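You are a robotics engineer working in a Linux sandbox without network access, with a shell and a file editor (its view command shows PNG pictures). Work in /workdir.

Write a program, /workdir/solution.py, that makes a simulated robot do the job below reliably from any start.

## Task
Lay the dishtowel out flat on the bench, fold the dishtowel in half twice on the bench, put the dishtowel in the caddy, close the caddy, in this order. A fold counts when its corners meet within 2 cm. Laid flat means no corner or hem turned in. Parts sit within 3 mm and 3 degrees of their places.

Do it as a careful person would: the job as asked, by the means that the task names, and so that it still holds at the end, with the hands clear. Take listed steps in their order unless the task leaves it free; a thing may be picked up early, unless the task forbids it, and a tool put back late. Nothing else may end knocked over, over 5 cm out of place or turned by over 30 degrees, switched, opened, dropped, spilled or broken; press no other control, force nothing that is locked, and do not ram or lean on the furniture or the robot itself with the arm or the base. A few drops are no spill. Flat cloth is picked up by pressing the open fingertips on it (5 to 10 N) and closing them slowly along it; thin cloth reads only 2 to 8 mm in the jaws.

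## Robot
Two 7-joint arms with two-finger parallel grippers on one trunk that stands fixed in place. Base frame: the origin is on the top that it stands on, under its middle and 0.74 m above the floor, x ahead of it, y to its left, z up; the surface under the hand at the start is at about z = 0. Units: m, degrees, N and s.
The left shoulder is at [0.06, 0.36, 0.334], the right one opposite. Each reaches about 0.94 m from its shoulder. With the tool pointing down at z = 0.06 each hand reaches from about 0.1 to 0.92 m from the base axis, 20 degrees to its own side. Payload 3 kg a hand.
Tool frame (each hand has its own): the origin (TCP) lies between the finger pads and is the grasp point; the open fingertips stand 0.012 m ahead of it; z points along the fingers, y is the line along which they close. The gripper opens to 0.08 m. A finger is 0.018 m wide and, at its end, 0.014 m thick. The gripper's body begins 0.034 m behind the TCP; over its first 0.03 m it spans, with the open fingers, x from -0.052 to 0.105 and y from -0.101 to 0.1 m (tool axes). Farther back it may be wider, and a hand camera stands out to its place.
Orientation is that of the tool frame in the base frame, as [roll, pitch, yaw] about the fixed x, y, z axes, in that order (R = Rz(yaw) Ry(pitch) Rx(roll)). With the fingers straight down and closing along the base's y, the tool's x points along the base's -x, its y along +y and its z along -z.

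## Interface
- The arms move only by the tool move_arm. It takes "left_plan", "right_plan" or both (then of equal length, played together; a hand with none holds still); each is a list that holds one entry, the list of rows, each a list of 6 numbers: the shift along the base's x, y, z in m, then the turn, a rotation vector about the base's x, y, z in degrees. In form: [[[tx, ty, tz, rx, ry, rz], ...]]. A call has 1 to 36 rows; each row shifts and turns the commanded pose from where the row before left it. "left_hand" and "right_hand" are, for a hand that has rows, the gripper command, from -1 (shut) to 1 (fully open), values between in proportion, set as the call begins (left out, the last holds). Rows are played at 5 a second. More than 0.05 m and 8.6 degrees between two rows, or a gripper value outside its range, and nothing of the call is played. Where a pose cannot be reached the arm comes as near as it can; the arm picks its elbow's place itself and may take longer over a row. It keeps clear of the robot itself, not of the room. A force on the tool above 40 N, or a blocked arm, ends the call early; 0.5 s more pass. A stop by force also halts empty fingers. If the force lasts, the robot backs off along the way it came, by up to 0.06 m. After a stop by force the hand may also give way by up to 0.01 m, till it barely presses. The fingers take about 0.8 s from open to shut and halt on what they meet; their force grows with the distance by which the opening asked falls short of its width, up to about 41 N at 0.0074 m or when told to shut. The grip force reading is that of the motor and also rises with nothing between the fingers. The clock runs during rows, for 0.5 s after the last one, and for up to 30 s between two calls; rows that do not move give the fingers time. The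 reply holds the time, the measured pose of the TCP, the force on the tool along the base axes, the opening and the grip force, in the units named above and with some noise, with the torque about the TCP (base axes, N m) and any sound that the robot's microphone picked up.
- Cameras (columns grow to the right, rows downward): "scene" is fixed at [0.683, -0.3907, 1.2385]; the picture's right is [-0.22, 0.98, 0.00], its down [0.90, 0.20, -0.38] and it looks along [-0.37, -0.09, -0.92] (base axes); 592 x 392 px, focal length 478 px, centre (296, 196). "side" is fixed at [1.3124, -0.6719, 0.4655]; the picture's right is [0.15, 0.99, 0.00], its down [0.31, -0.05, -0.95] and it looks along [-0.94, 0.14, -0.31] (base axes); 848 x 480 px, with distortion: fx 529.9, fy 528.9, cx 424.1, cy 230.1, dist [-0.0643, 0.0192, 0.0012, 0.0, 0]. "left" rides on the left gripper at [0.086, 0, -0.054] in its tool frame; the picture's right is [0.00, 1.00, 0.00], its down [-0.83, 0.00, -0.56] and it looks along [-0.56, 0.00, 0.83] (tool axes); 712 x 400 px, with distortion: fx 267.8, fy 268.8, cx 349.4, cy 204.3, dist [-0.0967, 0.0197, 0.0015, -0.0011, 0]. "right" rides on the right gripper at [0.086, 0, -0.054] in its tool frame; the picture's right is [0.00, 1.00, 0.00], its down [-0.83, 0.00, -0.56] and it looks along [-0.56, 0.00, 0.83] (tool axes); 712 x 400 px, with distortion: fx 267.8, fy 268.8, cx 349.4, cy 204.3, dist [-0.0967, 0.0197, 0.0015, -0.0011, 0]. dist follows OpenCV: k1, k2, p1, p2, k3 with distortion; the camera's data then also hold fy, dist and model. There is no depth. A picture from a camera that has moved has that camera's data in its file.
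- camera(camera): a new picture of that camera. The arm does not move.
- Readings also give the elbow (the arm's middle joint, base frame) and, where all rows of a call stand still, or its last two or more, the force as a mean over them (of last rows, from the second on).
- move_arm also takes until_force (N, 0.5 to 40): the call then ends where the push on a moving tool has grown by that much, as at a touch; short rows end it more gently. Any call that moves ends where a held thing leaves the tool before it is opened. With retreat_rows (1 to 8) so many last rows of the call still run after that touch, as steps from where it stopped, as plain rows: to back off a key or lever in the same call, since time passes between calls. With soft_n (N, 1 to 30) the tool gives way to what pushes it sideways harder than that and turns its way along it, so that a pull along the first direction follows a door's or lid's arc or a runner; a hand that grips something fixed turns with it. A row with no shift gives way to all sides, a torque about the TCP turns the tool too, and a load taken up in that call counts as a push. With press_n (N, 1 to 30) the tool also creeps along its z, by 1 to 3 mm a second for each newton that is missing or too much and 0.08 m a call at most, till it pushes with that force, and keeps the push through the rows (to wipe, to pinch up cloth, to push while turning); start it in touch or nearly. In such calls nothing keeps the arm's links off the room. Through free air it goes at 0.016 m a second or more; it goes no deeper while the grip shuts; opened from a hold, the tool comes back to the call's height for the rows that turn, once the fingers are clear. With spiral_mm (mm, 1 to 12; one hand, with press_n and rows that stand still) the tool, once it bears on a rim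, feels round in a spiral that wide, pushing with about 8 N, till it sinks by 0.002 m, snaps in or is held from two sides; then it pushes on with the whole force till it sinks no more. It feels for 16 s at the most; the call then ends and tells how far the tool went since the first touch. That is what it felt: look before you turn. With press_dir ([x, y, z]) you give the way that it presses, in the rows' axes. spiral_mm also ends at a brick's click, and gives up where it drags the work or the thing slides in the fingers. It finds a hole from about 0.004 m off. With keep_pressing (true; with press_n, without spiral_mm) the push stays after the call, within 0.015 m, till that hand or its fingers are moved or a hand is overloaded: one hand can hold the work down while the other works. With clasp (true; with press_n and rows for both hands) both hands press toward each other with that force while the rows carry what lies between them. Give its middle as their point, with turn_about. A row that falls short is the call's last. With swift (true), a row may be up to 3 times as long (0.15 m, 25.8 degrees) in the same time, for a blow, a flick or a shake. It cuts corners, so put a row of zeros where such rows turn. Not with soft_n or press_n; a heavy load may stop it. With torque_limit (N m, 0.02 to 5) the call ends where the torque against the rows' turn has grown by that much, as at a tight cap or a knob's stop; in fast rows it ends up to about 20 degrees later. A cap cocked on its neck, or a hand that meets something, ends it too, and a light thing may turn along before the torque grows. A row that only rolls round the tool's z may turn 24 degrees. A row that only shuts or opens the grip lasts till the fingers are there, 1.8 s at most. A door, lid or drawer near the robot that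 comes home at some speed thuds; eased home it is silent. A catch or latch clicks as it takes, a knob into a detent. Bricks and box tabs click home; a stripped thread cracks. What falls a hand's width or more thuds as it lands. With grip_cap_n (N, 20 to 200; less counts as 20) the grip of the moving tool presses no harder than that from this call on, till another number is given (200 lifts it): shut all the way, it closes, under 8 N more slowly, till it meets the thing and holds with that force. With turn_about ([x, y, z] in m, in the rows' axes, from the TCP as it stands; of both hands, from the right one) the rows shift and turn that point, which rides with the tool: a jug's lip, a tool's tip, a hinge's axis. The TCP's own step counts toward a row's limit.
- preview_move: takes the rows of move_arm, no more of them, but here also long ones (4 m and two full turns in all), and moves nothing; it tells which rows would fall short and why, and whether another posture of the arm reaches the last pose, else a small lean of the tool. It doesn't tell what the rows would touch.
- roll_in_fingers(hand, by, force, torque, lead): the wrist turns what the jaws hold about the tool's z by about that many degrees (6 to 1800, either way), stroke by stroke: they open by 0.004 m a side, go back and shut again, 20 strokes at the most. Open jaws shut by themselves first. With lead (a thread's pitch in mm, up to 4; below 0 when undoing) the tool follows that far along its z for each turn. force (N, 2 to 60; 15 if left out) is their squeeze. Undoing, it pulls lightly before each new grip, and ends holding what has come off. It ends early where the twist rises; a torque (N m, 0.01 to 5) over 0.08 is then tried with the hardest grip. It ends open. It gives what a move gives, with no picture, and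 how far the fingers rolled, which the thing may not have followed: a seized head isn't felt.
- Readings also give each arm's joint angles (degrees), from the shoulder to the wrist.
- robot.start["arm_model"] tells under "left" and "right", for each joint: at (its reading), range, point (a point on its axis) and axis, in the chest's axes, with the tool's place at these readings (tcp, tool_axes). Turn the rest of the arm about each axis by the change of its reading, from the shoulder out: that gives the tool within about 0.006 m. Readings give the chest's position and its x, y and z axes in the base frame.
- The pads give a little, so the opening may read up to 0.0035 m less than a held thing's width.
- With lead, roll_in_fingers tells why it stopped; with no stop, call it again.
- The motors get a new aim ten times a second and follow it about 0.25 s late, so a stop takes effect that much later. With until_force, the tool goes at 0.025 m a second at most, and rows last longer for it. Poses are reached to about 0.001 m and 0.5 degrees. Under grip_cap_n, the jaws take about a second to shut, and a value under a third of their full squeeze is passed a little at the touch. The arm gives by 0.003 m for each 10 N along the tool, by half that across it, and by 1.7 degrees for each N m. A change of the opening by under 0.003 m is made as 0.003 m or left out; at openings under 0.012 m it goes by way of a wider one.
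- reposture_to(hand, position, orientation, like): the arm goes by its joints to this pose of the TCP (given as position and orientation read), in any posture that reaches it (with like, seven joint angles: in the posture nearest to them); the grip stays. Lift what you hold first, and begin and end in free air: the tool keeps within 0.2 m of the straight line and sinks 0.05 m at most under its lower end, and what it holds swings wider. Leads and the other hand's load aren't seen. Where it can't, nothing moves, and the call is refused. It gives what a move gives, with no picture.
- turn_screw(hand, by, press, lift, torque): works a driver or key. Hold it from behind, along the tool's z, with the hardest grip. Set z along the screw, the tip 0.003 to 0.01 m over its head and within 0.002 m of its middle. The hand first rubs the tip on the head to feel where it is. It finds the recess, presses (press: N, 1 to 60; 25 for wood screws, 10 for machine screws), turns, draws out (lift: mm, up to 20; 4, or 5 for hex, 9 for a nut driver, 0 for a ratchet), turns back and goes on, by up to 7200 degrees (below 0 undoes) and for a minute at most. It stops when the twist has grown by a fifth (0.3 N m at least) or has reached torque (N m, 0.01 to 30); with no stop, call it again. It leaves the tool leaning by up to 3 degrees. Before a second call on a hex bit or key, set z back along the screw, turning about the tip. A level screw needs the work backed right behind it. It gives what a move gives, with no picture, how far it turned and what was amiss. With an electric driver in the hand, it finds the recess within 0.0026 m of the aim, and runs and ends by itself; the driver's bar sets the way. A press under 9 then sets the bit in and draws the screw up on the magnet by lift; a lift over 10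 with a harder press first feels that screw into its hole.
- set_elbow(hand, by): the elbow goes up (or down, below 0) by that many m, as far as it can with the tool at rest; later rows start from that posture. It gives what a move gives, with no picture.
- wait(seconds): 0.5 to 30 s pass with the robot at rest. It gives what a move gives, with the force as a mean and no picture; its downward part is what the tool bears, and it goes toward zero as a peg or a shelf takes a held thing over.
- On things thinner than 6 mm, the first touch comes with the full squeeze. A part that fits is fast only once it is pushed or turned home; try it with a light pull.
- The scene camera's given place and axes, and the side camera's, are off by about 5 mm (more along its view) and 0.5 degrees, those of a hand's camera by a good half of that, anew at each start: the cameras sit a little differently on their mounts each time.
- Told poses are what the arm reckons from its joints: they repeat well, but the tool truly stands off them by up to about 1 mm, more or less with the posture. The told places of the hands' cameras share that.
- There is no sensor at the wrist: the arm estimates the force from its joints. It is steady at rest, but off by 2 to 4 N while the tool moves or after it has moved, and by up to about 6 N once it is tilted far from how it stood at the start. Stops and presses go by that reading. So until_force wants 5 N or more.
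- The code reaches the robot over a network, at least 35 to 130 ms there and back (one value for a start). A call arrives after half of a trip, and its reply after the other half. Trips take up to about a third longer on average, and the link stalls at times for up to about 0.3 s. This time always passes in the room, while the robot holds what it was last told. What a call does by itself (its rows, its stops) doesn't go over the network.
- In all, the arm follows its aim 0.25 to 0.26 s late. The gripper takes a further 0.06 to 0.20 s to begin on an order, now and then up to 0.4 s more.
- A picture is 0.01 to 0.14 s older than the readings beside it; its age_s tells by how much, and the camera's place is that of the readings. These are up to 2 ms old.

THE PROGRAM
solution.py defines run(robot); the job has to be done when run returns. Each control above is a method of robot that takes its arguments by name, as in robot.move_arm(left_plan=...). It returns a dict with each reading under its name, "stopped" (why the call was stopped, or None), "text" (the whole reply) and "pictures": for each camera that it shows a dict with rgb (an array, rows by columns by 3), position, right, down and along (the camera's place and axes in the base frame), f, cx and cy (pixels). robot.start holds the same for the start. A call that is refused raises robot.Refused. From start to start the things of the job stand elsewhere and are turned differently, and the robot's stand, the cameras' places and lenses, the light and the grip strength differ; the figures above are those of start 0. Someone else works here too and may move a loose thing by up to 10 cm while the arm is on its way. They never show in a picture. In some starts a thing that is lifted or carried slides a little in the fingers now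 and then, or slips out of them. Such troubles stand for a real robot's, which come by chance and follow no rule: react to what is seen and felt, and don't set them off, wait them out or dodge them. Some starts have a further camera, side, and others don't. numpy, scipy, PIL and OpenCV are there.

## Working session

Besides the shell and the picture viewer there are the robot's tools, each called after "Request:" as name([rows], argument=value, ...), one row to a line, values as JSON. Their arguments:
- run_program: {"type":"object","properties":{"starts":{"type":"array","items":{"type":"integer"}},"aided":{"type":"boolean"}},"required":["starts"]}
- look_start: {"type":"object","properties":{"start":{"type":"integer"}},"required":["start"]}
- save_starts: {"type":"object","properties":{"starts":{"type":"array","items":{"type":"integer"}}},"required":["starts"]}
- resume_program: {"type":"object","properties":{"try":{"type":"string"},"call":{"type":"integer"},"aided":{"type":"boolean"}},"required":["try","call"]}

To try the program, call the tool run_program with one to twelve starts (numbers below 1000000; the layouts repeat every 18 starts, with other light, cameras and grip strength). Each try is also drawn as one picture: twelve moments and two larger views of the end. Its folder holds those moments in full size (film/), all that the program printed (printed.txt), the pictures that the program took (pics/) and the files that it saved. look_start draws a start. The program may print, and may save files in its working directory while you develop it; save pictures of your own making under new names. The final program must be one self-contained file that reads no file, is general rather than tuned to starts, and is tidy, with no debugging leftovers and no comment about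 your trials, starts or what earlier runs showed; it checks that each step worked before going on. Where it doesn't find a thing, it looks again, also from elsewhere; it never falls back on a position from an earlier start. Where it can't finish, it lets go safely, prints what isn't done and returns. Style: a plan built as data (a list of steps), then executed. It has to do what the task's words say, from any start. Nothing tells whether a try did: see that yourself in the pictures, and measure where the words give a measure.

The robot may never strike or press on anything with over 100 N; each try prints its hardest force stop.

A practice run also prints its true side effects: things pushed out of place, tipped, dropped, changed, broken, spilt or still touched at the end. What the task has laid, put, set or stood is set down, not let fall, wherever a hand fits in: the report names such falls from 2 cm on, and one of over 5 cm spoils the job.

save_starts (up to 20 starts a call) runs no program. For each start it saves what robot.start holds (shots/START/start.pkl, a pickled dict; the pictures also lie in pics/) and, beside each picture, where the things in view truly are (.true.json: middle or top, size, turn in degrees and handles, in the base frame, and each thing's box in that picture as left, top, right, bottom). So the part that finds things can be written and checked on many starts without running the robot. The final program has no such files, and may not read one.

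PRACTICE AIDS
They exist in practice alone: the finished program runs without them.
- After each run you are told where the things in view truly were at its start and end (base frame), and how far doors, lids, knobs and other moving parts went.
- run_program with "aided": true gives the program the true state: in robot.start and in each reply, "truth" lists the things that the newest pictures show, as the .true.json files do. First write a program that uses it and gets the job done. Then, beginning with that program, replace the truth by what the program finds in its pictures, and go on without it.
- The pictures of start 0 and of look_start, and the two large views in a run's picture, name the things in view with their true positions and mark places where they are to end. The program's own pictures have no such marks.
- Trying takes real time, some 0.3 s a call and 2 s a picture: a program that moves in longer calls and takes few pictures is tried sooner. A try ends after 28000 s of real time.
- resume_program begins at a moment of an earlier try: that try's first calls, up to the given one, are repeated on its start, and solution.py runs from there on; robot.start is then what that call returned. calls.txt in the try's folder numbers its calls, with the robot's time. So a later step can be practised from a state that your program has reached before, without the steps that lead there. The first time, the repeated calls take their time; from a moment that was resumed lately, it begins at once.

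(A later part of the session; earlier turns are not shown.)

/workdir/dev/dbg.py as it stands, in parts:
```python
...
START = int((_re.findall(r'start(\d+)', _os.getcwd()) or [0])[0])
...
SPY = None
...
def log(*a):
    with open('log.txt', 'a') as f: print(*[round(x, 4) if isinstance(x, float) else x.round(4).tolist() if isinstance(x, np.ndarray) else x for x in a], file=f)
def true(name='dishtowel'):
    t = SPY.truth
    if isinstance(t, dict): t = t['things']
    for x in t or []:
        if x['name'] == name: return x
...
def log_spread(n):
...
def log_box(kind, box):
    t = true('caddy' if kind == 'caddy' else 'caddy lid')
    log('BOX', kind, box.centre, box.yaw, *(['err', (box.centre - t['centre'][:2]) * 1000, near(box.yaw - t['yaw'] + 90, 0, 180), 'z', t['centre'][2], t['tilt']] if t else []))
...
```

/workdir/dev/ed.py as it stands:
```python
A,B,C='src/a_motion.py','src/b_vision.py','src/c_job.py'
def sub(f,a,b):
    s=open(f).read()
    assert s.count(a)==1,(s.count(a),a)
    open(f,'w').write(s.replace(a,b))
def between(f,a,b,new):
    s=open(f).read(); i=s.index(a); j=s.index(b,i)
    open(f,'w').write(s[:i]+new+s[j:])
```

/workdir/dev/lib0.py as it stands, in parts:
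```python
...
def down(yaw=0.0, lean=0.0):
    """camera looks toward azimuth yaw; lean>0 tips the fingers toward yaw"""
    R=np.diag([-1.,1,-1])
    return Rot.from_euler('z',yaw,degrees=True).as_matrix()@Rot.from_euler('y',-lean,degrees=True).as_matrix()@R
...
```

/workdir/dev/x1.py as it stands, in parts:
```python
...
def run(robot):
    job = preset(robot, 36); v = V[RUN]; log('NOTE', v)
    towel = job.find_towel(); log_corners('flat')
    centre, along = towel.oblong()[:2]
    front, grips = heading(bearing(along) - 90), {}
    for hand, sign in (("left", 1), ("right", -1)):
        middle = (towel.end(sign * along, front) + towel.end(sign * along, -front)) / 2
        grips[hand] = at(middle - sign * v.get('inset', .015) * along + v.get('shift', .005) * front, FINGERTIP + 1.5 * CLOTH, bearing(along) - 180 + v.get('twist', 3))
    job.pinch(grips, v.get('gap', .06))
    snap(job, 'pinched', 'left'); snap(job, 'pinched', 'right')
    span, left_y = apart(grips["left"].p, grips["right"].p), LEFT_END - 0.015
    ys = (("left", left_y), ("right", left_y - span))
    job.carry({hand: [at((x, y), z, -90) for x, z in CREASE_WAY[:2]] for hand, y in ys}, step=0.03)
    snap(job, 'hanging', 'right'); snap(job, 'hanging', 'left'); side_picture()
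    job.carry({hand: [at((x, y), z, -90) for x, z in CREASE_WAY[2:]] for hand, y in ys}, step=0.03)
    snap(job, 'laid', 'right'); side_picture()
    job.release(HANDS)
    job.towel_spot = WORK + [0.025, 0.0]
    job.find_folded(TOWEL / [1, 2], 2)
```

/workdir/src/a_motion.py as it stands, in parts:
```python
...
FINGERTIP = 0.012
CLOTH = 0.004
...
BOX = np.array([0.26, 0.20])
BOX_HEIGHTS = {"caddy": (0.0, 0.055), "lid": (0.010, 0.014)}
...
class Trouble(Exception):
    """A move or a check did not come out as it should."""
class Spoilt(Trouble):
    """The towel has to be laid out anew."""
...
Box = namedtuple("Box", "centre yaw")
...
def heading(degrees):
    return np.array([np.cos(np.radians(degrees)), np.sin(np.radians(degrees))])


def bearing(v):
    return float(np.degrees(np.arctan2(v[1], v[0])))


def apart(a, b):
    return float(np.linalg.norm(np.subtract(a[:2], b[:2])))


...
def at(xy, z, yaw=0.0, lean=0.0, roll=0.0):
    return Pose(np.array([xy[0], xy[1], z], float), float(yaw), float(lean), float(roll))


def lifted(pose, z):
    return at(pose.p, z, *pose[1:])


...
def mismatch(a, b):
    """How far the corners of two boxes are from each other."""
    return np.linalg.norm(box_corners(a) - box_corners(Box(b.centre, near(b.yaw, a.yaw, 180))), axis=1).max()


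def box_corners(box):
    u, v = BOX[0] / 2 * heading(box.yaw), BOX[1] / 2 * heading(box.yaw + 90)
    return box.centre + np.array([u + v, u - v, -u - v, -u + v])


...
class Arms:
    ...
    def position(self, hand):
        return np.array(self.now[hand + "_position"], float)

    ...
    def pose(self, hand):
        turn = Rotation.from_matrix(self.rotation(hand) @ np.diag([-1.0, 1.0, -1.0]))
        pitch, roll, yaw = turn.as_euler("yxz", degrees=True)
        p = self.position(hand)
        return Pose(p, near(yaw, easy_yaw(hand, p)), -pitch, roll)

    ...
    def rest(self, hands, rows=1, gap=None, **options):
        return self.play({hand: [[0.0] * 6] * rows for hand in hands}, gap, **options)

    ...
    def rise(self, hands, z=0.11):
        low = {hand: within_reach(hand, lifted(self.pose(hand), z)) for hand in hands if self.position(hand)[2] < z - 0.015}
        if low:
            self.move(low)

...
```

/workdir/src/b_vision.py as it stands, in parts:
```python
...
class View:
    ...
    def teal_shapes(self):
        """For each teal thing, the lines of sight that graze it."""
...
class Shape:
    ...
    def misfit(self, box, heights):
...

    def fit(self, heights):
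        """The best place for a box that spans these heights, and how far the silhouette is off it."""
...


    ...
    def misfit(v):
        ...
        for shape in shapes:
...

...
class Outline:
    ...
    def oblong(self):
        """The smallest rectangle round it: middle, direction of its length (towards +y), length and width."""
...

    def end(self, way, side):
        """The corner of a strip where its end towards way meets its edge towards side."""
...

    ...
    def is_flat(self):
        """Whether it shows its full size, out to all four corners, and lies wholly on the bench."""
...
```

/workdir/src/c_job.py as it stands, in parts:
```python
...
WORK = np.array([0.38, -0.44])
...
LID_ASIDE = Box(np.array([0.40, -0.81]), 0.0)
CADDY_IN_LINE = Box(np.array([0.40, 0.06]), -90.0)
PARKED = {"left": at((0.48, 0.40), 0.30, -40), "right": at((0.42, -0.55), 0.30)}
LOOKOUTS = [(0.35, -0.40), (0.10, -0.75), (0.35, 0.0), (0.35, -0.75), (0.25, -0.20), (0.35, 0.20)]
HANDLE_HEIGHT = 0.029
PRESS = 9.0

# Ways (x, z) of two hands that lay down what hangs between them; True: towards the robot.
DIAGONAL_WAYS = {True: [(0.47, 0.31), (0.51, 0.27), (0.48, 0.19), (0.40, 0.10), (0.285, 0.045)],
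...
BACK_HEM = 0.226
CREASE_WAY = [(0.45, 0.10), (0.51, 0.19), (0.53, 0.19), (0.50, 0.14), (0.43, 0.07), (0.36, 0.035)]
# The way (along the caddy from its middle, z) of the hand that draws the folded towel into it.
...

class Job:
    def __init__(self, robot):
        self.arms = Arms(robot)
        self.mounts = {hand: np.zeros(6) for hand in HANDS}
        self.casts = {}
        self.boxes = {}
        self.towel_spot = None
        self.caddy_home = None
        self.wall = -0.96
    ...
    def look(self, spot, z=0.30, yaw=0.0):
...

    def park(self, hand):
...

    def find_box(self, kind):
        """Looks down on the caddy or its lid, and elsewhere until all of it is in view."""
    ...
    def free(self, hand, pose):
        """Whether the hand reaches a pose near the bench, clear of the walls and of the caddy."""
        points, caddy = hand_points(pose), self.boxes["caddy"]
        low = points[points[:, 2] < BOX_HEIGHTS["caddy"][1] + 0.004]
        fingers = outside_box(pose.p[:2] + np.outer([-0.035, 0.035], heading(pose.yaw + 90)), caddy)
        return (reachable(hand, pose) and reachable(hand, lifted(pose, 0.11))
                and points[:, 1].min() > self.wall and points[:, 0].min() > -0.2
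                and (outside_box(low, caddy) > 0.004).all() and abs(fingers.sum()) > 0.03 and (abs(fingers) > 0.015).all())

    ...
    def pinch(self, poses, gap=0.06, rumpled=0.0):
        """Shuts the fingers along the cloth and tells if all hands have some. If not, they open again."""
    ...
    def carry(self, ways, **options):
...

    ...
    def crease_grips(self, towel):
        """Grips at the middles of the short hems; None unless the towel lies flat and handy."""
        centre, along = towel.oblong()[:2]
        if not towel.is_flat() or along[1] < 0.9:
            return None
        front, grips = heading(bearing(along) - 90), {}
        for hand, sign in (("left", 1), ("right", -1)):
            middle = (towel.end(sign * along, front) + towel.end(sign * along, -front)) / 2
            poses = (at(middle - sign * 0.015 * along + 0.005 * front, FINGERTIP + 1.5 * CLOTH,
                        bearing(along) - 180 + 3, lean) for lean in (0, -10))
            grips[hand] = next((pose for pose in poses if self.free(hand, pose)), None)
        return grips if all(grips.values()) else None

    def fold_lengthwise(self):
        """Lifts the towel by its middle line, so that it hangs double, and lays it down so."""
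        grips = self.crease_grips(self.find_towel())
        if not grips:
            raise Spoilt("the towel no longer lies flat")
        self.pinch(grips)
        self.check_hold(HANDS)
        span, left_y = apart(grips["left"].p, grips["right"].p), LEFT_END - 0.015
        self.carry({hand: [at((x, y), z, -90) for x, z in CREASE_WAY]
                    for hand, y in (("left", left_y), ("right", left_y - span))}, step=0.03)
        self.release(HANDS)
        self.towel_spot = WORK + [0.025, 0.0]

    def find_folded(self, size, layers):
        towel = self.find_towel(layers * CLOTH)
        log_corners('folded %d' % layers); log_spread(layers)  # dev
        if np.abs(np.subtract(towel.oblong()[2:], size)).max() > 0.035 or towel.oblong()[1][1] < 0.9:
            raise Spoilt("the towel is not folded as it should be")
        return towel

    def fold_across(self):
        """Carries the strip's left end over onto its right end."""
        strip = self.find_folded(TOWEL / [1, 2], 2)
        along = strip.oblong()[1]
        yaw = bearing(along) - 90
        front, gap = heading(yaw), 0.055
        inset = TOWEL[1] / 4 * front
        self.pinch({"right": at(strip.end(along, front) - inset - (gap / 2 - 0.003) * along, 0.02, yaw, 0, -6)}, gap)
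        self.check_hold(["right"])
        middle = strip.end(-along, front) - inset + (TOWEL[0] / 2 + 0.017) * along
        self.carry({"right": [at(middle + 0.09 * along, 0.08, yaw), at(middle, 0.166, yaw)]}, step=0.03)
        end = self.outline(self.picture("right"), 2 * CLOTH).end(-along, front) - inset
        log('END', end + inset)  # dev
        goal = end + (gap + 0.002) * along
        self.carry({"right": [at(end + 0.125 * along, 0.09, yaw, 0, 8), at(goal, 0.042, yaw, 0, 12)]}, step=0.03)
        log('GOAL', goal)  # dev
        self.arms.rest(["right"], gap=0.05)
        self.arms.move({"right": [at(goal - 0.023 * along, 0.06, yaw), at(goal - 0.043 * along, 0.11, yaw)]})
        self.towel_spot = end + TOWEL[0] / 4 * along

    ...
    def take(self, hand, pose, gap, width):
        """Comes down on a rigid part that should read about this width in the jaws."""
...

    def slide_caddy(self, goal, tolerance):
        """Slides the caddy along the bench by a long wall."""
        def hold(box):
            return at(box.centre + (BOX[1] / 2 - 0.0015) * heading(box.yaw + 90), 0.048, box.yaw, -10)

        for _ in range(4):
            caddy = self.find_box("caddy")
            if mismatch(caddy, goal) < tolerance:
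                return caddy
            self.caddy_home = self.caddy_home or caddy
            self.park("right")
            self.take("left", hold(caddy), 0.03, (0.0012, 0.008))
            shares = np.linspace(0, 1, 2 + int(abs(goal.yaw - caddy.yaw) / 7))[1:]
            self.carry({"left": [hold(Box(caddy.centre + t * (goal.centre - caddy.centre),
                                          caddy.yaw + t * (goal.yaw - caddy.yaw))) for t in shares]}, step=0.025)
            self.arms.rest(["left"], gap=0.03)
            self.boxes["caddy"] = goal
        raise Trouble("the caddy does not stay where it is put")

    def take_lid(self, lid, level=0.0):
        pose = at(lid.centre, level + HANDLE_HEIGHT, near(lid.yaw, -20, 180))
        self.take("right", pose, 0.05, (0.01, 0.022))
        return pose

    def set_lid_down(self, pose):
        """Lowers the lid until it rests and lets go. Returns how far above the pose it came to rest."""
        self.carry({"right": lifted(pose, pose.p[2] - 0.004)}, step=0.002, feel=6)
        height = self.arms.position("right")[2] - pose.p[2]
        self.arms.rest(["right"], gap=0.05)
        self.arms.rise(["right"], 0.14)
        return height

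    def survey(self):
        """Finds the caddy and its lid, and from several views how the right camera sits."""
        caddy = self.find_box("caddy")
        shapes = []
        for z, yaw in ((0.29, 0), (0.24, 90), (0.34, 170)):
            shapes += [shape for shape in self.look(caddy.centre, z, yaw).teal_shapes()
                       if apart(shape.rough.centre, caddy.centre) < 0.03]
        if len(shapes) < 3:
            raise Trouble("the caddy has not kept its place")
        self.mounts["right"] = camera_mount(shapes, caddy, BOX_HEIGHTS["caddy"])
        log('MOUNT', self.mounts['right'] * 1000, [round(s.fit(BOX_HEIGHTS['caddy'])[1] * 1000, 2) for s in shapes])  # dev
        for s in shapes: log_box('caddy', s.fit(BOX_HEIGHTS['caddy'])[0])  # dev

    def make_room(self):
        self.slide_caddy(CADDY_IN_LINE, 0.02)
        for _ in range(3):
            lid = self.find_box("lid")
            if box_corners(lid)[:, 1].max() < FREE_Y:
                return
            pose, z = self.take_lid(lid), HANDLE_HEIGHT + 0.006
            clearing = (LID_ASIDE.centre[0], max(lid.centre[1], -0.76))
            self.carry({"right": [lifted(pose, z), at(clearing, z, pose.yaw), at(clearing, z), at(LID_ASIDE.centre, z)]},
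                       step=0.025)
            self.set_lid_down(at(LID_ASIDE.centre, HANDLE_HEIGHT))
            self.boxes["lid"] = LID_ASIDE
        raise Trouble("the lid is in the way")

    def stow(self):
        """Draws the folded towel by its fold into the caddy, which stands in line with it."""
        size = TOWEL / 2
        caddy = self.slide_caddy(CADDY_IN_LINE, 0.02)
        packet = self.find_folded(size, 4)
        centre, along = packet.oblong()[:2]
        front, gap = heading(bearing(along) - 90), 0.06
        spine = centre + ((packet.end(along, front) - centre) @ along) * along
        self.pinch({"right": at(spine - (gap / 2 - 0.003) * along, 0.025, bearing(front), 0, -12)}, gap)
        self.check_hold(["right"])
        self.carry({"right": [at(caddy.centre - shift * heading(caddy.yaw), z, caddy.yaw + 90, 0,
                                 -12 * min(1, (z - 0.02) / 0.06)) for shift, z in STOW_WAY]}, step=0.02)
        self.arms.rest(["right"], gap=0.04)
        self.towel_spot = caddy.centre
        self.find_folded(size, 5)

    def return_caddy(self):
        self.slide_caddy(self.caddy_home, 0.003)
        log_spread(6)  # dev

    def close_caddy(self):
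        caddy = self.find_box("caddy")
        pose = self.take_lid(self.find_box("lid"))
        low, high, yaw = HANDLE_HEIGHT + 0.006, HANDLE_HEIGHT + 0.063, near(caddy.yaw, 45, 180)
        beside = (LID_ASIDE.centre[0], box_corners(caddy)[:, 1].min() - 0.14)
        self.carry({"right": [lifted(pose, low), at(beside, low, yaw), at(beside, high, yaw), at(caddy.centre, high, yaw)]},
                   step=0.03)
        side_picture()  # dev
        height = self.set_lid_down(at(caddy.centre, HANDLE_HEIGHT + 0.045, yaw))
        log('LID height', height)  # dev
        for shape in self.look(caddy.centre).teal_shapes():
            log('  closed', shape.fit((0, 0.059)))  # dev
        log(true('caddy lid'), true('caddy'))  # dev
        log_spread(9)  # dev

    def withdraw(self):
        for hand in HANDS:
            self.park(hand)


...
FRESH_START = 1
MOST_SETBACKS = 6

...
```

View /workdir/m1.png

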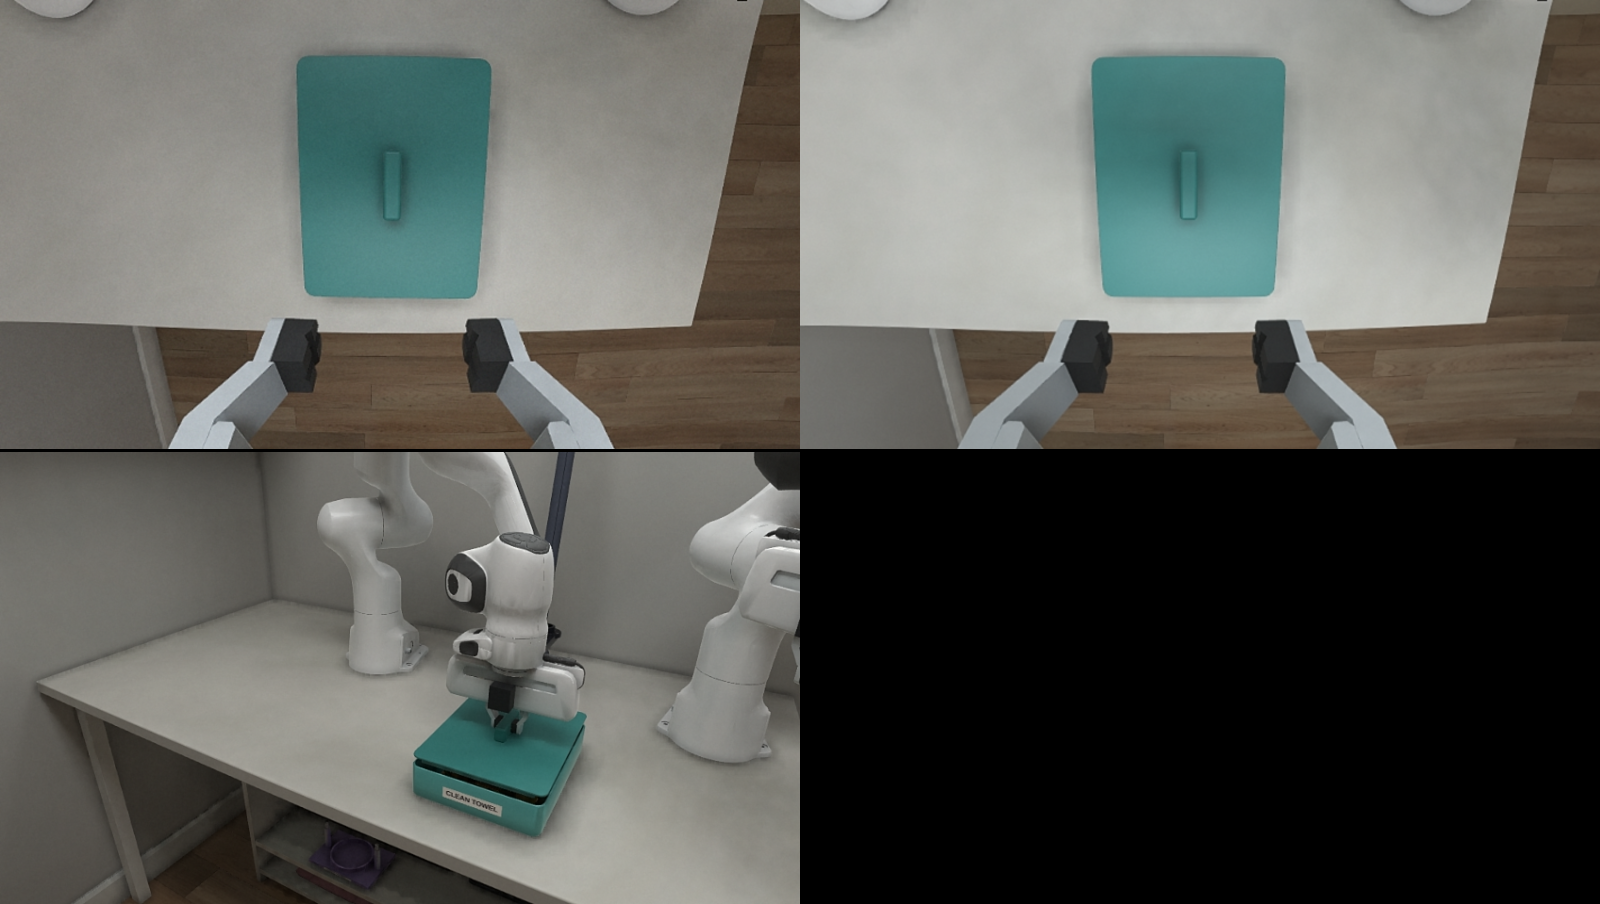

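```bash
cd /workdir && python3 - <<'E'
exec(open('dev/ed.py').read())
sub(C,"CREASE_WAY = [(0.45, 0.10), (0.51, 0.19), (0.53, 0.19), (0.50, 0.14), (0.43, 0.07), (0.36, 0.035)]",
 "CREASE_WAY = [(0.45, 0.10), (0.52, 0.18), (0.54, 0.165), (0.535, 0.135), (0.48, 0.11), (0.41, 0.065), (0.345, 0.035)]")
sub(C,"HANDLE_HEIGHT = 0.029\n","HANDLE_HEIGHT = 0.029\nLID_SEAT = 0.047\nRIM = BOX_HEIGHTS[\"caddy\"][1]\n")
sub(C,'points[:, 2] < BOX_HEIGHTS["caddy"][1] + 0.004','points[:, 2] < RIM + 0.004')
sub(C,"CADDY_IN_LINE = Box(np.array([0.40, 0.06]), -90.0)","CADDY_IN_LINE = Box(np.array([0.39, 0.06]), -90.0)")
between(C,'    def slide_caddy(','    def survey(','''    def slide_caddy(self, goal, tolerance):
        """Slides the caddy along the bench by a long wall, aiming off by as much as the last slide missed."""
        def hold(box):
            return at(box.centre + (BOX[1] / 2 - 0.0015) * heading(box.yaw + 90), 0.048, box.yaw, -10)

        aim = goal
        for count in range(5):
            caddy = self.find_box("caddy")
            if mismatch(caddy, goal) < tolerance + 0.001 * max(count - 1, 0):
                return caddy
            if count and mismatch(caddy, goal) < 0.008:
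                aim = Box(aim.centre + 0.7 * (goal.centre - caddy.centre), aim.yaw + 0.7 * (goal.yaw - caddy.yaw))
            self.park("right")
            self.take("left", hold(caddy), 0.03, (0.0012, 0.008))
            shares = np.linspace(0, 1, 2 + int(abs(aim.yaw - caddy.yaw) / 7))[1:]
            self.carry({"left": [hold(Box(caddy.centre + t * (aim.centre - caddy.centre),
                                          caddy.yaw + t * (aim.yaw - caddy.yaw))) for t in shares]}, step=0.025)
            self.arms.rest(["left"], gap=0.03)
            self.boxes["caddy"] = goal
        raise Trouble("the caddy does not stay where it is put")

    def take_lid(self, lid, level=0.0):
        """Takes the lid by its handle. Returns a function that gives the hand's pose for a place of the lid."""
        self.take("right", at(lid.centre, level + HANDLE_HEIGHT, lid.yaw), 0.05, (0.01, 0.022))
        grip = self.arms.pose("right")
        ahead = (grip.p[:2] - lid.centre) @ heading(lid.yaw)
        return lambda centre, z, yaw: at(centre + ahead * heading(yaw), grip.p[2] - level + z, yaw)

    def lower_lid(self, pose, reserve=0.004):
        """Lowers the lid until it rests. Returns how far above the pose that is."""
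        self.carry({"right": lifted(pose, pose.p[2] - reserve)}, step=0.002, feel=6)
        return self.arms.position("right")[2] - pose.p[2]

    def leave_lid(self):
        self.arms.rest(["right"], gap=0.05)
        self.arms.rise(["right"], 0.14)

    def put_lid_aside(self, holding, way):
        """Carries the lid along a way, turns it where it has room, and sets it down."""
        spot = LID_ASIDE.centre
        self.carry({"right": way + [holding(way[-1].p[:2], 0.008, 0.0), holding(spot, 0.008, 0.0)]}, step=0.025)
        self.lower_lid(holding(spot, 0.0, 0.0), 0.012)
        self.leave_lid()
        self.boxes["lid"] = LID_ASIDE

''')
sub(C,'''        caddy = self.find_box("caddy")
        shapes = []
''','''        caddy = self.find_box("caddy")
        shapes = []
''')
sub(C,'''        for s in shapes: log_box('caddy', s.fit(BOX_HEIGHTS['caddy'])[0])  # dev
''','''        self.caddy_home = self.find_box("caddy")
''')
between(C,'            pose, z = self.take_lid(lid)','        raise Trouble("the lid is in the way")','''            holding, clearing = self.take_lid(lid), np.array([LID_ASIDE.centre[0], max(lid.centre[1], -0.76)])
            self.put_lid_aside(holding, [holding(lid.centre, 0.008, lid.yaw), holding(clearing, 0.008, lid.yaw)])
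''')
between(C,'    def close_caddy(self):','    def withdraw(','''    def is_closed(self, caddy):
        """Whether the lid lies level in its seat, with no part of the caddy showing beside it."""
        for shape in self.look(caddy.centre, 0.25).teal_shapes():
            if apart(shape.rough.centre, caddy.centre) < 0.05:
                box = shape.fit((0.0, RIM + 0.004))[0]
                off = np.percentile(np.abs(shape.misfit(box, (0.0, RIM + 0.004))), 92)
                log('LID off', off * 1000, apart(box.centre, caddy.centre) * 1000, true('caddy lid')['foot_top_z'] if true('caddy lid') else '')  # dev
                return off < 0.0015
        return False

    def close_caddy(self):
        """Sets the lid on the caddy, feeling for its seat; a lid that finds none goes back onto the bench."""
        caddy, lid = self.find_box("caddy"), self.find_box("lid")
        holding, yaw, above = self.take_lid(lid), caddy.yaw, RIM + 0.008
        beside = np.array([LID_ASIDE.centre[0], box_corners(caddy)[:, 1].min() - 0.14])
        self.carry({"right": [holding(lid.centre, 0.008, lid.yaw), holding(beside, 0.008, yaw), holding(beside, above, yaw),
                              holding(caddy.centre, above, yaw)]}, step=0.03)
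        for shift in [np.zeros(2)] + [0.0018 * heading(angle) for angle in (0, 180, 90, 270, 45, 225, 135, 315)]:
            self.carry({"right": holding(caddy.centre + shift, RIM + 0.003, yaw)})
            height = self.lower_lid(holding(caddy.centre + shift, LID_SEAT, yaw))
            log('LID height', height * 1000)  # dev
            if abs(height) < 0.002:
                self.leave_lid()
                if self.is_closed(caddy):
                    log_spread(9)  # dev
                    return
                holding = self.take_lid(caddy, RIM)
                break
        self.put_lid_aside(holding, [holding(caddy.centre, above + 0.008, yaw), holding(beside, above + 0.008, yaw)])
        raise Trouble("the lid does not go into its seat")

''')
sub(C,'''        self.slide_caddy(self.caddy_home, 0.003)''','''        self.slide_caddy(self.caddy_home, 0.0025)''')
sub(C,'''        centre, along = towel.oblong()[:2]
        if not towel.is_flat()''','''        centre, along = towel.oblong()[:2]
        inset, shift, twist, gap = FOLD_VARIANTS[START % len(FOLD_VARIANTS)]  # dev
        if not towel.is_flat()''')
sub(C,'''            poses = (at(middle - sign * 0.015 * along + 0.005 * front, FINGERTIP + 1.5 * CLOTH,
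                        bearing(along) - 180 + 3, lean) for lean in (0, -10))''','''            poses = (at(middle - sign * inset * along + shift * front, FINGERTIP + 1.5 * CLOTH,
                        bearing(along) - 180 + twist, lean) for lean in (0, -10))''')
sub(C,"        self.pinch(grips)\n","        self.pinch(grips, FOLD_VARIANTS[START % len(FOLD_VARIANTS)][3])\n")
sub(C,"class Job:","FOLD_VARIANTS = [(0.015, 0.004, 3, 0.06), (0.03, 0.004, 4, 0.06), (0.02, 0.004, 5, 0.048)]\n\n\nclass Job:")
sub(C,"self.towel_spot = WORK + [0.025, 0.0]","self.towel_spot = WORK + [0.01, 0.0]")
sub(C,'''            raise Spoilt("the towel is not folded as it should be")
''','''            raise Spoilt("the towel is not folded as it should be")
        close_ups(self, towel, layers)  # dev
''')
sub(C,'''        self.find_folded(size, 5)
''','''        self.find_folded(size, 5)
        if SPY.t < 600 and not getattr(self, 'again', 0): self.again = 1; raise Spoilt('practice')  # dev
''')
sub(C,"goal = end + (gap + 0.002) * along","goal = end + (gap - 0.002) * along")
sub(C,"MOST_SETBACKS = 6","MOST_SETBACKS = 20")
E
cat >> dev/dbg.py <<'E'
def close_ups(job, towel, layers):
    along = towel.oblong()[1]; front = heading(bearing(along) - 90)
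    for sign in ((-1, 1) if layers == 2 else (-1,)):
        job.look(towel.end(sign * along, front) + [0.01, 0], 0.11); log('CLOSE', layers, sign)


E
sed -i 's/^LIMIT = .*/LIMIT = 900/' dev/dbg.py; ./build
```

```text
 1150  6608 57763 solution.py
```

Request:
run_program(starts=[112,113,114,115,116,117,118,119,120,121,122,123], aided=true)

```text
start 112: the program ran to its end; ended at 907 s after 454 calls; force stops 0; side effects: hand towel is still touched; picture: runs/052_start112/film.png
truly, at the start (base frame, m): dishtowel middle [0.073, -0.829, 0.018], its own corners [[0.091, -0.906, 0.003], [0.182, -0.76, 0.003], [-0.011, -0.741, 0.003], [-0.015, -0.953, 0.003]], 31% lying open; bench top [0.152, -0.335, 0.0], turned 90.0 degrees; towel box top [0.342, -0.04, 0.004], turned 90.0 degrees; caddy lid middle [0.376, -0.8, 0.018], turned 20.0 degrees; caddy middle [0.342, -0.04, 0.028], turned 90.0 degrees
truly, at the end (base frame, m): dishtowel middle [0.407, -0.388, 0.003], its own corners [[0.558, -0.582, 0.003], [0.515, -0.212, 0.001], [0.256, -0.188, 0.003], [0.265, -0.602, 0.004]], 96% lying open; bench top [0.152, -0.335, 0.0], turned 90.0 degrees; towel box top [0.39, 0.059, 0.004], turned 0.0 degrees; caddy lid middle [0.402, -0.81, 0.018], turned 90.0 degrees; caddy middle [0.39, 0.059, 0.028], turned 0.0 degrees

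start 113: the program ran to its end; ended at 765 s after 378 calls; force stops 0; side effects: none; picture: runs/052_start113/film.png
truly, at the start (base frame, m): dishtowel middle [0.11, -0.911, 0.018], its own corners [[0.174, -0.983, 0.003], [0.187, -0.807, 0.003], [-0.004, -0.854, 0.003], [0.063, -1.059, 0.003]], 32% lying open; bench top [0.152, -0.335, 0.0], turned 90.0 degrees; towel box top [0.342, -0.04, 0.004], turned 90.0 degrees; caddy lid middle [0.379, -0.809, 0.018], turned -177.0 degrees; caddy middle [0.342, -0.04, 0.028], turned 90.0 degrees
truly, at the end (base frame, m): dishtowel middle [0.327, -0.039, 0.016], its own corners [[0.413, 0.035, 0.026], [0.43, 0.025, 0.007], [0.427, 0.036, 0.011], [0.429, 0.037, 0.016]], 26% lying open; bench top [0.152, -0.335, 0.0], turned 90.0 degrees; towel box top [0.341, -0.041, 0.004], turned 89.0 degrees; caddy lid middle [0.341, -0.041, 0.065], turned -91.0 degrees

start 114: the program ran to its end; ended at 909 s after 435 calls; force stops 0; side effects: hand towel is still touched; picture: runs/052_start114/film.png
truly, at the start (base frame, m): dishtowel middle [0.093, -0.714, 0.018], its own corners [[0.107, -0.801, 0.003], [0.206, -0.652, 0.003], [0.013, -0.614, 0.004], [-0.017, -0.83, 0.004]], 31% lying open; bench top [0.152, -0.235, 0.0], turned 90.0 degrees; towel box top [0.342, 0.06, 0.004], turned 90.0 degrees; caddy lid middle [0.377, -0.785, 0.018], turned -5.0 degrees; caddy middle [0.342, 0.06, 0.028], turned 90.0 degrees
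truly, at the end (base frame, m): dishtowel middle [0.398, -0.231, 0.358], its own corners [[0.351, -0.261, 0.143], [0.353, -0.242, 0.555], [0.407, -0.247, 0.52], [0.312, -0.217, 0.177]], 8% lying open; bench top [0.152, -0.235, 0.0], turned 90.0 degrees; towel box top [0.39, 0.06, 0.004], turned 0.0 degrees; caddy lid middle [0.399, -0.81, 0.018], turned 90.0 degrees

start 115: the program ran to its end; ended at 905 s after 441 calls; force stops 0; side effects: hand towel is still touched; picture: runs/052_start115/film.png
truly, at the start (base frame, m): dishtowel middle [0.111, -0.711, 0.019], its own corners [[0.127, -0.79, 0.003], [0.223, -0.647, 0.003], [0.031, -0.619, 0.003], [0.024, -0.832, 0.003]], 30% lying open; bench top [0.152, -0.235, 0.0], turned 90.0 degrees; towel box top [0.342, 0.06, 0.004], turned 90.0 degrees; caddy lid middle [0.38, -0.706, 0.018], turned 91.0 degrees; caddy middle [0.342, 0.06, 0.028], turned 90.0 degrees
truly, at the end (base frame, m): dishtowel middle [0.398, -0.426, 0.008], its own corners [[0.456, -0.632, 0.003], [0.458, -0.217, 0.003], [0.46, -0.22, 0.009], [0.46, -0.634, 0.017]], 46% lying open; bench top [0.152, -0.235, 0.0], turned 90.0 degrees; towel box top [0.391, 0.061, 0.004], turned 0.0 degrees; caddy lid middle [0.398, -0.81, 0.018], turned 90.0 degrees; caddy middle [0.391, 0.061, 0.028], turned 0.0 degrees; display plinth middle [0.157, -0.395, -0.311], turned 90.0 degrees

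start 116: the program ran to its end; ended at 902 s after 433 calls; force stops 0; side effects: none; picture: runs/052_start116/film.png
truly, at the start (base frame, m): dishtowel middle [0.051, -0.827, 0.019], its own corners [[0.054, -0.906, 0.003], [0.17, -0.774, 0.003], [-0.018, -0.715, 0.003], [-0.038, -0.944, 0.003]], 29% lying open; bench top [0.152, -0.335, 0.0], turned 90.0 degrees; towel box top [0.342, -0.04, 0.004], turned 90.0 degrees; caddy lid middle [0.38, -0.807, 0.018], turned 6.0 degrees; caddy middle [0.342, -0.04, 0.028], turned 90.0 degrees
truly, at the end (base frame, m): dishtowel middle [0.367, -0.398, 0.003], its own corners [[0.238, -0.192, 0.003], [0.212, -0.591, 0.004], [0.502, -0.615, 0.003], [0.519, -0.201, 0.003]], 98% lying open; bench top [0.152, -0.335, 0.0], turned 90.0 degrees; towel box top [0.39, 0.06, 0.004], turned 0.0 degrees; caddy lid middle [0.401, -0.811, 0.018], turned 90.0 degrees; caddy middle [0.39, 0.06, 0.028], turned 0.0 degrees

start 117: the program ran to its end; ended at 905 s after 434 calls; force stops 0; side effects: hand towel is still touched; picture: runs/052_start117/film.png
truly, at the start (base frame, m): dishtowel middle [0.06, -0.843, 0.019], its own corners [[0.067, -0.923, 0.003], [0.177, -0.783, 0.003], [-0.01, -0.745, 0.003], [-0.061, -0.958, 0.003]], 32% lying open; bench top [0.152, -0.335, 0.0], turned 90.0 degrees; towel box top [0.342, -0.04, 0.004], turned 90.0 degrees; caddy lid middle [0.38, -0.883, 0.018], turned -175.0 degrees; caddy middle [0.342, -0.04, 0.028], turned 90.0 degrees
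truly, at the end (base frame, m): dishtowel middle [0.422, -0.223, 0.358], its own corners [[0.406, -0.237, 0.513], [0.482, -0.258, 0.181], [0.466, -0.197, 0.129], [0.406, -0.273, 0.471]], 9% lying open; bench top [0.152, -0.335, 0.0], turned 90.0 degrees; towel box top [0.39, 0.062, 0.004], turned 0.0 degrees; caddy lid middle [0.38, -0.883, 0.018], turned -175.0 degrees; caddy middle [0.39, 0.062, 0.028], turned 0.0 degrees

start 118: the program ran to its end; ended at 905 s after 459 calls; force stops 0; side effects: none; picture: runs/052_start118/film.png
truly, at the start (base frame, m): dishtowel middle [0.062, -0.774, 0.018], its own corners [[0.093, -0.858, 0.003], [0.164, -0.691, 0.003], [-0.031, -0.69, 0.003], [-0.02, -0.918, 0.003]], 32% lying open; bench top [0.152, -0.235, 0.0], turned 90.0 degrees; towel box top [0.342, 0.06, 0.004], turned 90.0 degrees; caddy lid middle [0.404, -0.651, 0.018], turned -5.0 degrees; caddy middle [0.342, 0.06, 0.028], turned 90.0 degrees
truly, at the end (base frame, m): dishtowel middle [0.325, 0.056, 0.016], its own corners [[0.432, 0.119, 0.012], [0.432, 0.121, 0.018], [0.417, 0.12, 0.027], [0.428, 0.118, 0.007]], 26% lying open; bench top [0.152, -0.235, 0.0], turned 90.0 degrees; towel box top [0.341, 0.059, 0.004], turned 90.0 degrees; caddy lid middle [0.401, -0.81, 0.018], turned 90.0 degrees; caddy middle [0.341, 0.059, 0.028], turned 90.0 degrees

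start 119: the program ran to its end; ended at 904 s after 437 calls; force stops 0; side effects: hand towel is still touched; picture: runs/052_start119/film.png
truly, at the start (base frame, m): dishtowel middle [0.089, -0.807, 0.018], its own corners [[0.115, -0.878, 0.003], [0.187, -0.72, 0.003], [-0.006, -0.729, 0.003], [0.018, -0.957, 0.003]], 32% lying open; bench top [0.152, -0.335, 0.0], turned 90.0 degrees; towel box top [0.342, -0.04, 0.004], turned 90.0 degrees; caddy lid middle [0.381, -0.84, 0.018], turned 18.0 degrees; caddy middle [0.342, -0.04, 0.028], turned 90.0 degrees
truly, at the end (base frame, m): dishtowel middle [0.394, -0.378, 0.004], its own corners [[0.273, -0.21, 0.002], [0.244, -0.576, 0.003], [0.538, -0.586, 0.007], [0.477, -0.182, 0.003]], 89% lying open; bench top [0.152, -0.335, 0.0], turned 90.0 degrees; towel box top [0.39, 0.062, 0.004], turned 0.0 degrees; caddy lid middle [0.416, -0.879, 0.018], turned 17.0 degrees; caddy middle [0.39, 0.062, 0.028], turned 0.0 degrees

start 120: the program ran to its end; ended at 743 s after 367 calls; force stops 0; side effects: none; picture: runs/052_start120/film.png
truly, at the start (base frame, m): dishtowel middle [0.055, -0.812, 0.019], its own corners [[0.084, -0.898, 0.003], [0.165, -0.741, 0.003], [-0.03, -0.714, 0.003], [-0.026, -0.953, 0.003]], 32% lying open; bench top [0.152, -0.335, 0.0], turned 90.0 degrees; towel box top [0.342, -0.04, 0.004], turned 90.0 degrees; caddy lid middle [0.388, -0.76, 0.018], turned 90.0 degrees; caddy middle [0.342, -0.04, 0.028], turned 90.0 degrees
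truly, at the end (base frame, m): dishtowel middle [0.317, -0.037, 0.017], its own corners [[0.394, 0.047, 0.024], [0.418, 0.043, 0.007], [0.414, 0.033, 0.013], [0.413, 0.039, 0.018]], 26% lying open; bench top [0.152, -0.335, 0.0], turned 90.0 degrees; towel box top [0.34, -0.04, 0.004], turned 91.0 degrees; caddy lid middle [0.341, -0.039, 0.065], turned 90.0 degrees

start 121: the program ran to its end; ended at 904 s after 439 calls; force stops 0; side effects: none; picture: runs/052_start121/film.png
truly, at the start (base frame, m): dishtowel middle [0.094, -0.846, 0.019], its own corners [[0.108, -0.934, 0.003], [0.207, -0.785, 0.003], [0.013, -0.745, 0.003], [-0.001, -0.966, 0.004]], 30% lying open; bench top [0.152, -0.335, 0.0], turned 90.0 degrees; towel box top [0.342, -0.04, 0.004], turned 90.0 degrees; caddy lid middle [0.352, -0.787, 0.018], turned -7.0 degrees; caddy middle [0.342, -0.04, 0.028], turned 90.0 degrees
truly, at the end (base frame, m): dishtowel middle [0.324, -0.038, 0.015], its own corners [[0.427, 0.025, 0.007], [0.413, 0.032, 0.028], [0.428, 0.031, 0.022], [0.428, 0.03, 0.015]], 26% lying open; bench top [0.152, -0.335, 0.0], turned 90.0 degrees; towel box top [0.341, -0.04, 0.004], turned 90.0 degrees; caddy lid middle [0.401, -0.81, 0.018], turned 90.0 degrees

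start 122: the program ran to its end; ended at 903 s after 453 calls; force stops 0; side effects: hand towel is still touched; picture: runs/052_start122/film.png
truly, at the start (base frame, m): dishtowel middle [0.07, -0.833, 0.018], its own corners [[0.109, -0.907, 0.003], [0.154, -0.734, 0.003], [-0.037, -0.771, 0.003], [0.025, -0.987, 0.003]], 31% lying open; bench top [0.152, -0.335, 0.0], turned 90.0 degrees; towel box top [0.342, -0.04, 0.004], turned 90.0 degrees; caddy lid middle [0.362, -0.816, 0.018], turned 173.0 degrees; caddy middle [0.342, -0.04, 0.028], turned 90.0 degrees
truly, at the end (base frame, m): dishtowel middle [0.367, -0.391, 0.004], its own corners [[0.499, -0.605, 0.003], [0.518, -0.189, 0.001], [0.249, -0.205, 0.003], [0.211, -0.586, 0.008]], 98% lying open; bench top [0.152, -0.335, 0.0], turned 90.0 degrees; towel box top [0.389, 0.06, 0.004], turned 0.0 degrees; caddy lid middle [0.398, -0.811, 0.018], turned -90.0 degrees; caddy middle [0.389, 0.06, 0.028], turned 0.0 degrees

start 123: the program ran to its end; ended at 904 s after 424 calls; force stops 0; side effects: towel lid is still touched; picture: runs/052_start123/film.png
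truly, at the start (base frame, m): dishtowel middle [0.103, -0.791, 0.019], its own corners [[0.12, -0.873, 0.003], [0.219, -0.728, 0.003], [0.024, -0.692, 0.003], [-0.003, -0.909, 0.003]], 31% lying open; bench top [0.152, -0.235, 0.0], turned 90.0 degrees; towel box top [0.342, 0.06, 0.004], turned 90.0 degrees; caddy lid middle [0.347, -0.703, 0.018], turned 177.0 degrees; caddy middle [0.342, 0.06, 0.028], turned 90.0 degrees
truly, at the end (base frame, m): dishtowel middle [0.32, 0.059, 0.017], its own corners [[0.344, 0.121, 0.045], [0.43, 0.125, 0.018], [0.431, 0.121, 0.008], [0.331, 0.121, 0.035]], 26% lying open; bench top [0.152, -0.235, 0.0], turned 90.0 degrees; towel box top [0.342, 0.06, 0.004], turned 90.0 degrees; caddy lid middle [0.342, 0.06, 0.077], turned -90.0 degrees; caddy middle [0.342, 0.06, 0.028], turned 90.0 degrees
```

```bash
cd /workdir && ./sm 052
```

```text
112 t=905.1 (31%) H35/34 (33%) H32/31 (40%) H44/46 T106 (46%) H43/42 T2 S36 FORW S31 (80%) DRAW (78%) BACK* S33 (100%) FORW* S33 (83%) DRAW (102%) |205:fold once| (102%) |216:fold again| (51%) SPREAD 2 [[3,-9],[9,-9]] |234:put caddy| (25%) SPREAD 4 =11 (24%) SPREAD 5 =19 !252:practice! (26%) H34/33 (41%) H41/40 (46%) H42/41 T3 S33 S34 S33 !346:no long hem came to! (39%) H37/35 (38%) H42/41 T103 (47%) H38/37 (30%) H46/44 T3 S42 FORW S31 (96%)
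113 t=764.5 (32%) H43/44 T8 S38 S38 BACK S33 (96%) FORW* S33 (88%) DRAW (101%) BACK* S33 (100%) |148:fold once| (100%) |159:fold again| (45%) SPREAD 2 [[-39,11],[46,-7]] |177:put caddy| (23%) SPREAD 4 =57 (22%) SPREAD 5 =72 !196:practice! (24%) H25/23 (25%) H22/19 (23%) H37/36 (37%) H45/43 T3 S39 FORW S31 (102%) DRAW (101%) |298:fold once| (101%) |309:fold again| (51%) SPREAD 2 [[9,2],[7,-3]] |326:put caddy| (25%) SPREAD 4 =16 (25%) SPREAD 5 =20 |344:put place| SPREAD 6 =19 |357:close caddy| LID height 4.3 LID height 4.0 LID height 0.0 LID off 0.919 0.4226 [0.047, 0.083] SPREAD 9 =20 |376:take away|
114 t=901.0 !33:fingers missed their hold! (31%) H45/44 T3 S40 FORW S29 (78%) H46/46 T2 !114:stopped in row 3 (left): held th<the held thing left the to>! (53%) H44/43 T4 S38 FORW S29 !158:left fell short<the arm would meet the oth>! (48%) H46/46 T4 S42 FORW S31 (99%) BACK* S33 (100%) |226:fold once| (100%) |237:fold again| (49%) SPREAD 2 [[-10,-9],[-5,-8]] |254:put caddy| (25%) SPREAD 4 =12 (25%) SPREAD 5 =17 !273:practice! (28%) H24/23 (29%) H29/28 (30%) H32/31 (36%) H43/43 T106 (43%) H42/41 T3 S35 FORW S29 (50%) H44/44 T102 (51%) H43/42 T102 (51%)
115 t=900.5 (30%) H35/34 (37%) H40/39 (45%) H47/46 T109 (55%) H26/26 (38%) H46/45 T113 (60%) H39/39 (48%) !149:no corner of towel came to! (48%) H42/41 T2 S33 S34 S33 !208:no long hem came to! (42%) H38/36 (41%) H41/40 (51%) H42/41 T110 (53%) H40/37 (45%) H42/41 T102 (50%) H47/47 T113 (46%) !329:no corner of towel came to! (46%) H46/46 T7 S40 S39 NOTE miss BACK S28 (80%) FORW* S32 (99%) BACK* S33 (100%) |433:fold once| (100%)
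116 t=900.6 !32:fingers missed their hold! (30%) H36/35 (41%) H48/46 T3 S44 S43 BACK S31 (100%) FORW* S32 (88%) DRAW (102%) |155:fold once| (102%) |167:fold again| (49%) SPREAD 2 [[-57,8],[14,0]] |184:put caddy| (25%) SPREAD 4 =62 (24%) SPREAD 5 =32 !202:practice! (27%) H35/34 (47%) H42/41 T9 S33 S35 S35 FORW S30 (67%) H44/44 T110 (54%) H45/45 T103 (42%) H42/40 T101 (53%) H44/43 T2 S39 S39 S39 FORW S30 (100%) BACK* S33
117 t=902.4 (32%) NOTE miss (32%) H45/45 T9 !67:left fell short<the arm would meet the oth>! (45%) H37/37 (39%) H47/46 T1 S42 FORW S30 (92%) H46/45 T11 S39 FORW S29 (90%) BACK* S32 (92%) FORW* S32 (86%) DRAW (102%) |228:fold once| (102%) |239:fold again| (50%) SPREAD 2 [[6,0],[9,-1]] |257:put caddy| (25%) SPREAD 4 =11 (24%) SPREAD 5 =17 !275:practice! (27%) H35/34 (45%) H46/46 T103 (49%) H42/41 T3 S36 FORW S30 (44%) H31/30 (33%) H35/34 (41%) H44/43 T3 S35 FORW S29 (45%)
118 t=901.4 (32%) H44/44 T12 S38 FORW S27 (71%) H47/46 T11 S41 FORW S28 (89%) BACK* S32 (99%) FORW* S33 (86%) DRAW (103%) |173:fold once| (103%) |184:fold again| (51%) SPREAD 2 [[13,-10],[13,-13]] |201:put caddy| (26%) SPREAD 4 =18 (25%) SPREAD 5 =19 !219:practice! (27%) H36/35 (45%) H41/40 (54%) H43/41 T4 S36 S36 S34 !314:no long hem came to! (31%) H41/40 (53%) H43/42 T2 S38 FORW S30 (100%) BACK* S33 (101%) |401:fold once| (101%) |412:fold again| (49%) SPREAD 2 [[-4,-8],[11,-9]] |429:put caddy| (25%) SPREAD 4 =13 (24%) SPREAD 5 =16 |447:put place|
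119 t=900.8 !35:fingers missed their hold! (32%) NOTE miss (35%) !64:stopped in row 14 (right): held <the held thing left the to>! (30%) H41/41 (47%) H43/43 T103 (47%) H46/46 T10 S41 S41 BACK S30 (76%) FORW* S32 (102%) DRAW (101%) !186:reposture_to was refused: it fou<the arm would meet the oth>! (101%) FORW* S32 (85%) DRAW (102%) |221:fold once| (102%) |232:fold again| (49%) SPREAD 2 [[1,-5],[67,-1]] |249:put caddy| (26%) SPREAD 4 =65 (25%) SPREAD 5 =57 !268:practice! (27%) H24/23 (25%) H29/28 (27%) H35/34 (35%) H43/43 T13 S37 S37 !351:left fell short<the arm would meet the oth>! (41%) H30/30 (33%) H40/39 (57%) H47/46 T3 S42 FORW S31 (95%)
120 t=743.0 (32%) H42/42 T11 (45%) H45/44 T13 S37 S33 BACK S19 (72%) H44/44 T102 (49%) H45/44 T5 S33 S37 S38 FORW S30 (45%) H45/43 T2 S37 FORW S30 (74%) BACK* S32 (101%) |268:fold once| (100%) |279:fold again| (50%) SPREAD 2 [[-20,-7],[-8,-8]] |296:put caddy| (25%) SPREAD 4 =21 (25%) SPREAD 5 =24 |314:put place| SPREAD 6 =24 |338:close caddy| !346:fingers missed their hold! |349:close caddy| LID height -0.1 LID off 0.8092 0.1609 [0.047, 0.083] SPREAD 9 =24 |366:take away|
121 t=900.9 (31%) H35/35 (47%) H32/32 (42%) H46/47 T102 (42%) H47/47 T8 S40 FORW S30 (90%) BACK* S33 (102%) |154:fold once| (101%) |165:fold again| (51%) SPREAD 2 [[7,-3],[5,-2]] |182:put caddy| (25%) SPREAD 4 =10 (24%) SPREAD 5 =16 !200:practice! (27%) H34/33 (43%) H41/40 (46%) H42/41 T1 S33 S33 S31 !295:no long hem came to! (55%) H41/40 (46%) H43/43 T2 S37 FORW S30 (98%) BACK* S33 (101%) |380:fold once| (101%) |391:fold again| (50%) SPREAD 2 [[7,-2],[2,-2]] |408:put caddy| (25%) SPREAD 4 =12 (25%) SPREAD 5 =15 |428:put place|
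122 t=901.2 (32%) H34/33 (43%) NOTE miss (43%) H30/29 (38%) H46/45 T1 S39 S36 S31 FORW !148:left fell short<the arm would meet the oth>! (58%) H46/46 T105 (43%) H39/38 (34%) H40/40 (48%) H47/46 T103 (53%) H46/45 T3 S38 FORW S31 (85%) H45/44 T102 (50%) NOTE miss (49%) !313:stopped in row 3 (right): held t<the held thing left the to>! (47%) H44/44 T105 (44%) H42/41 T123 (39%) H46/46 T4 S40 S41 BACK S26 (89%) FORW* S28 (96%) BACK* S32 (99%)
123 t=901.9 !32:fingers missed their hold! (31%) H45/44 T2 S40 FORW S29 (79%) H47/46 T105 (42%) H48/48 T3 S44 FORW S31 (95%) BACK* S33 (101%) |174:fold once| (101%) |185:fold again| (51%) SPREAD 2 [[5,-9],[12,-2]] |202:put caddy| (25%) SPREAD 4 =13 (25%) SPREAD 5 =27 !221:practice! (27%) H23/22 (26%) !250:stopped in row 3 (right): held t<the held thing left the to>! (28%) H30/30 (37%) H36/35 (37%) H47/46 T2 S43 FORW S31 (100%) BACK* S33 (101%) |343:fold once| (101%) |354:fold again| (51%) SPREAD 2 [[3,-9],[11,-5]] |371:put caddy| (25%) SPREAD 4 =12 (24%) SPREAD 5 =100 |390:put place| SPREAD 6 =100 |414:close caddy|
```

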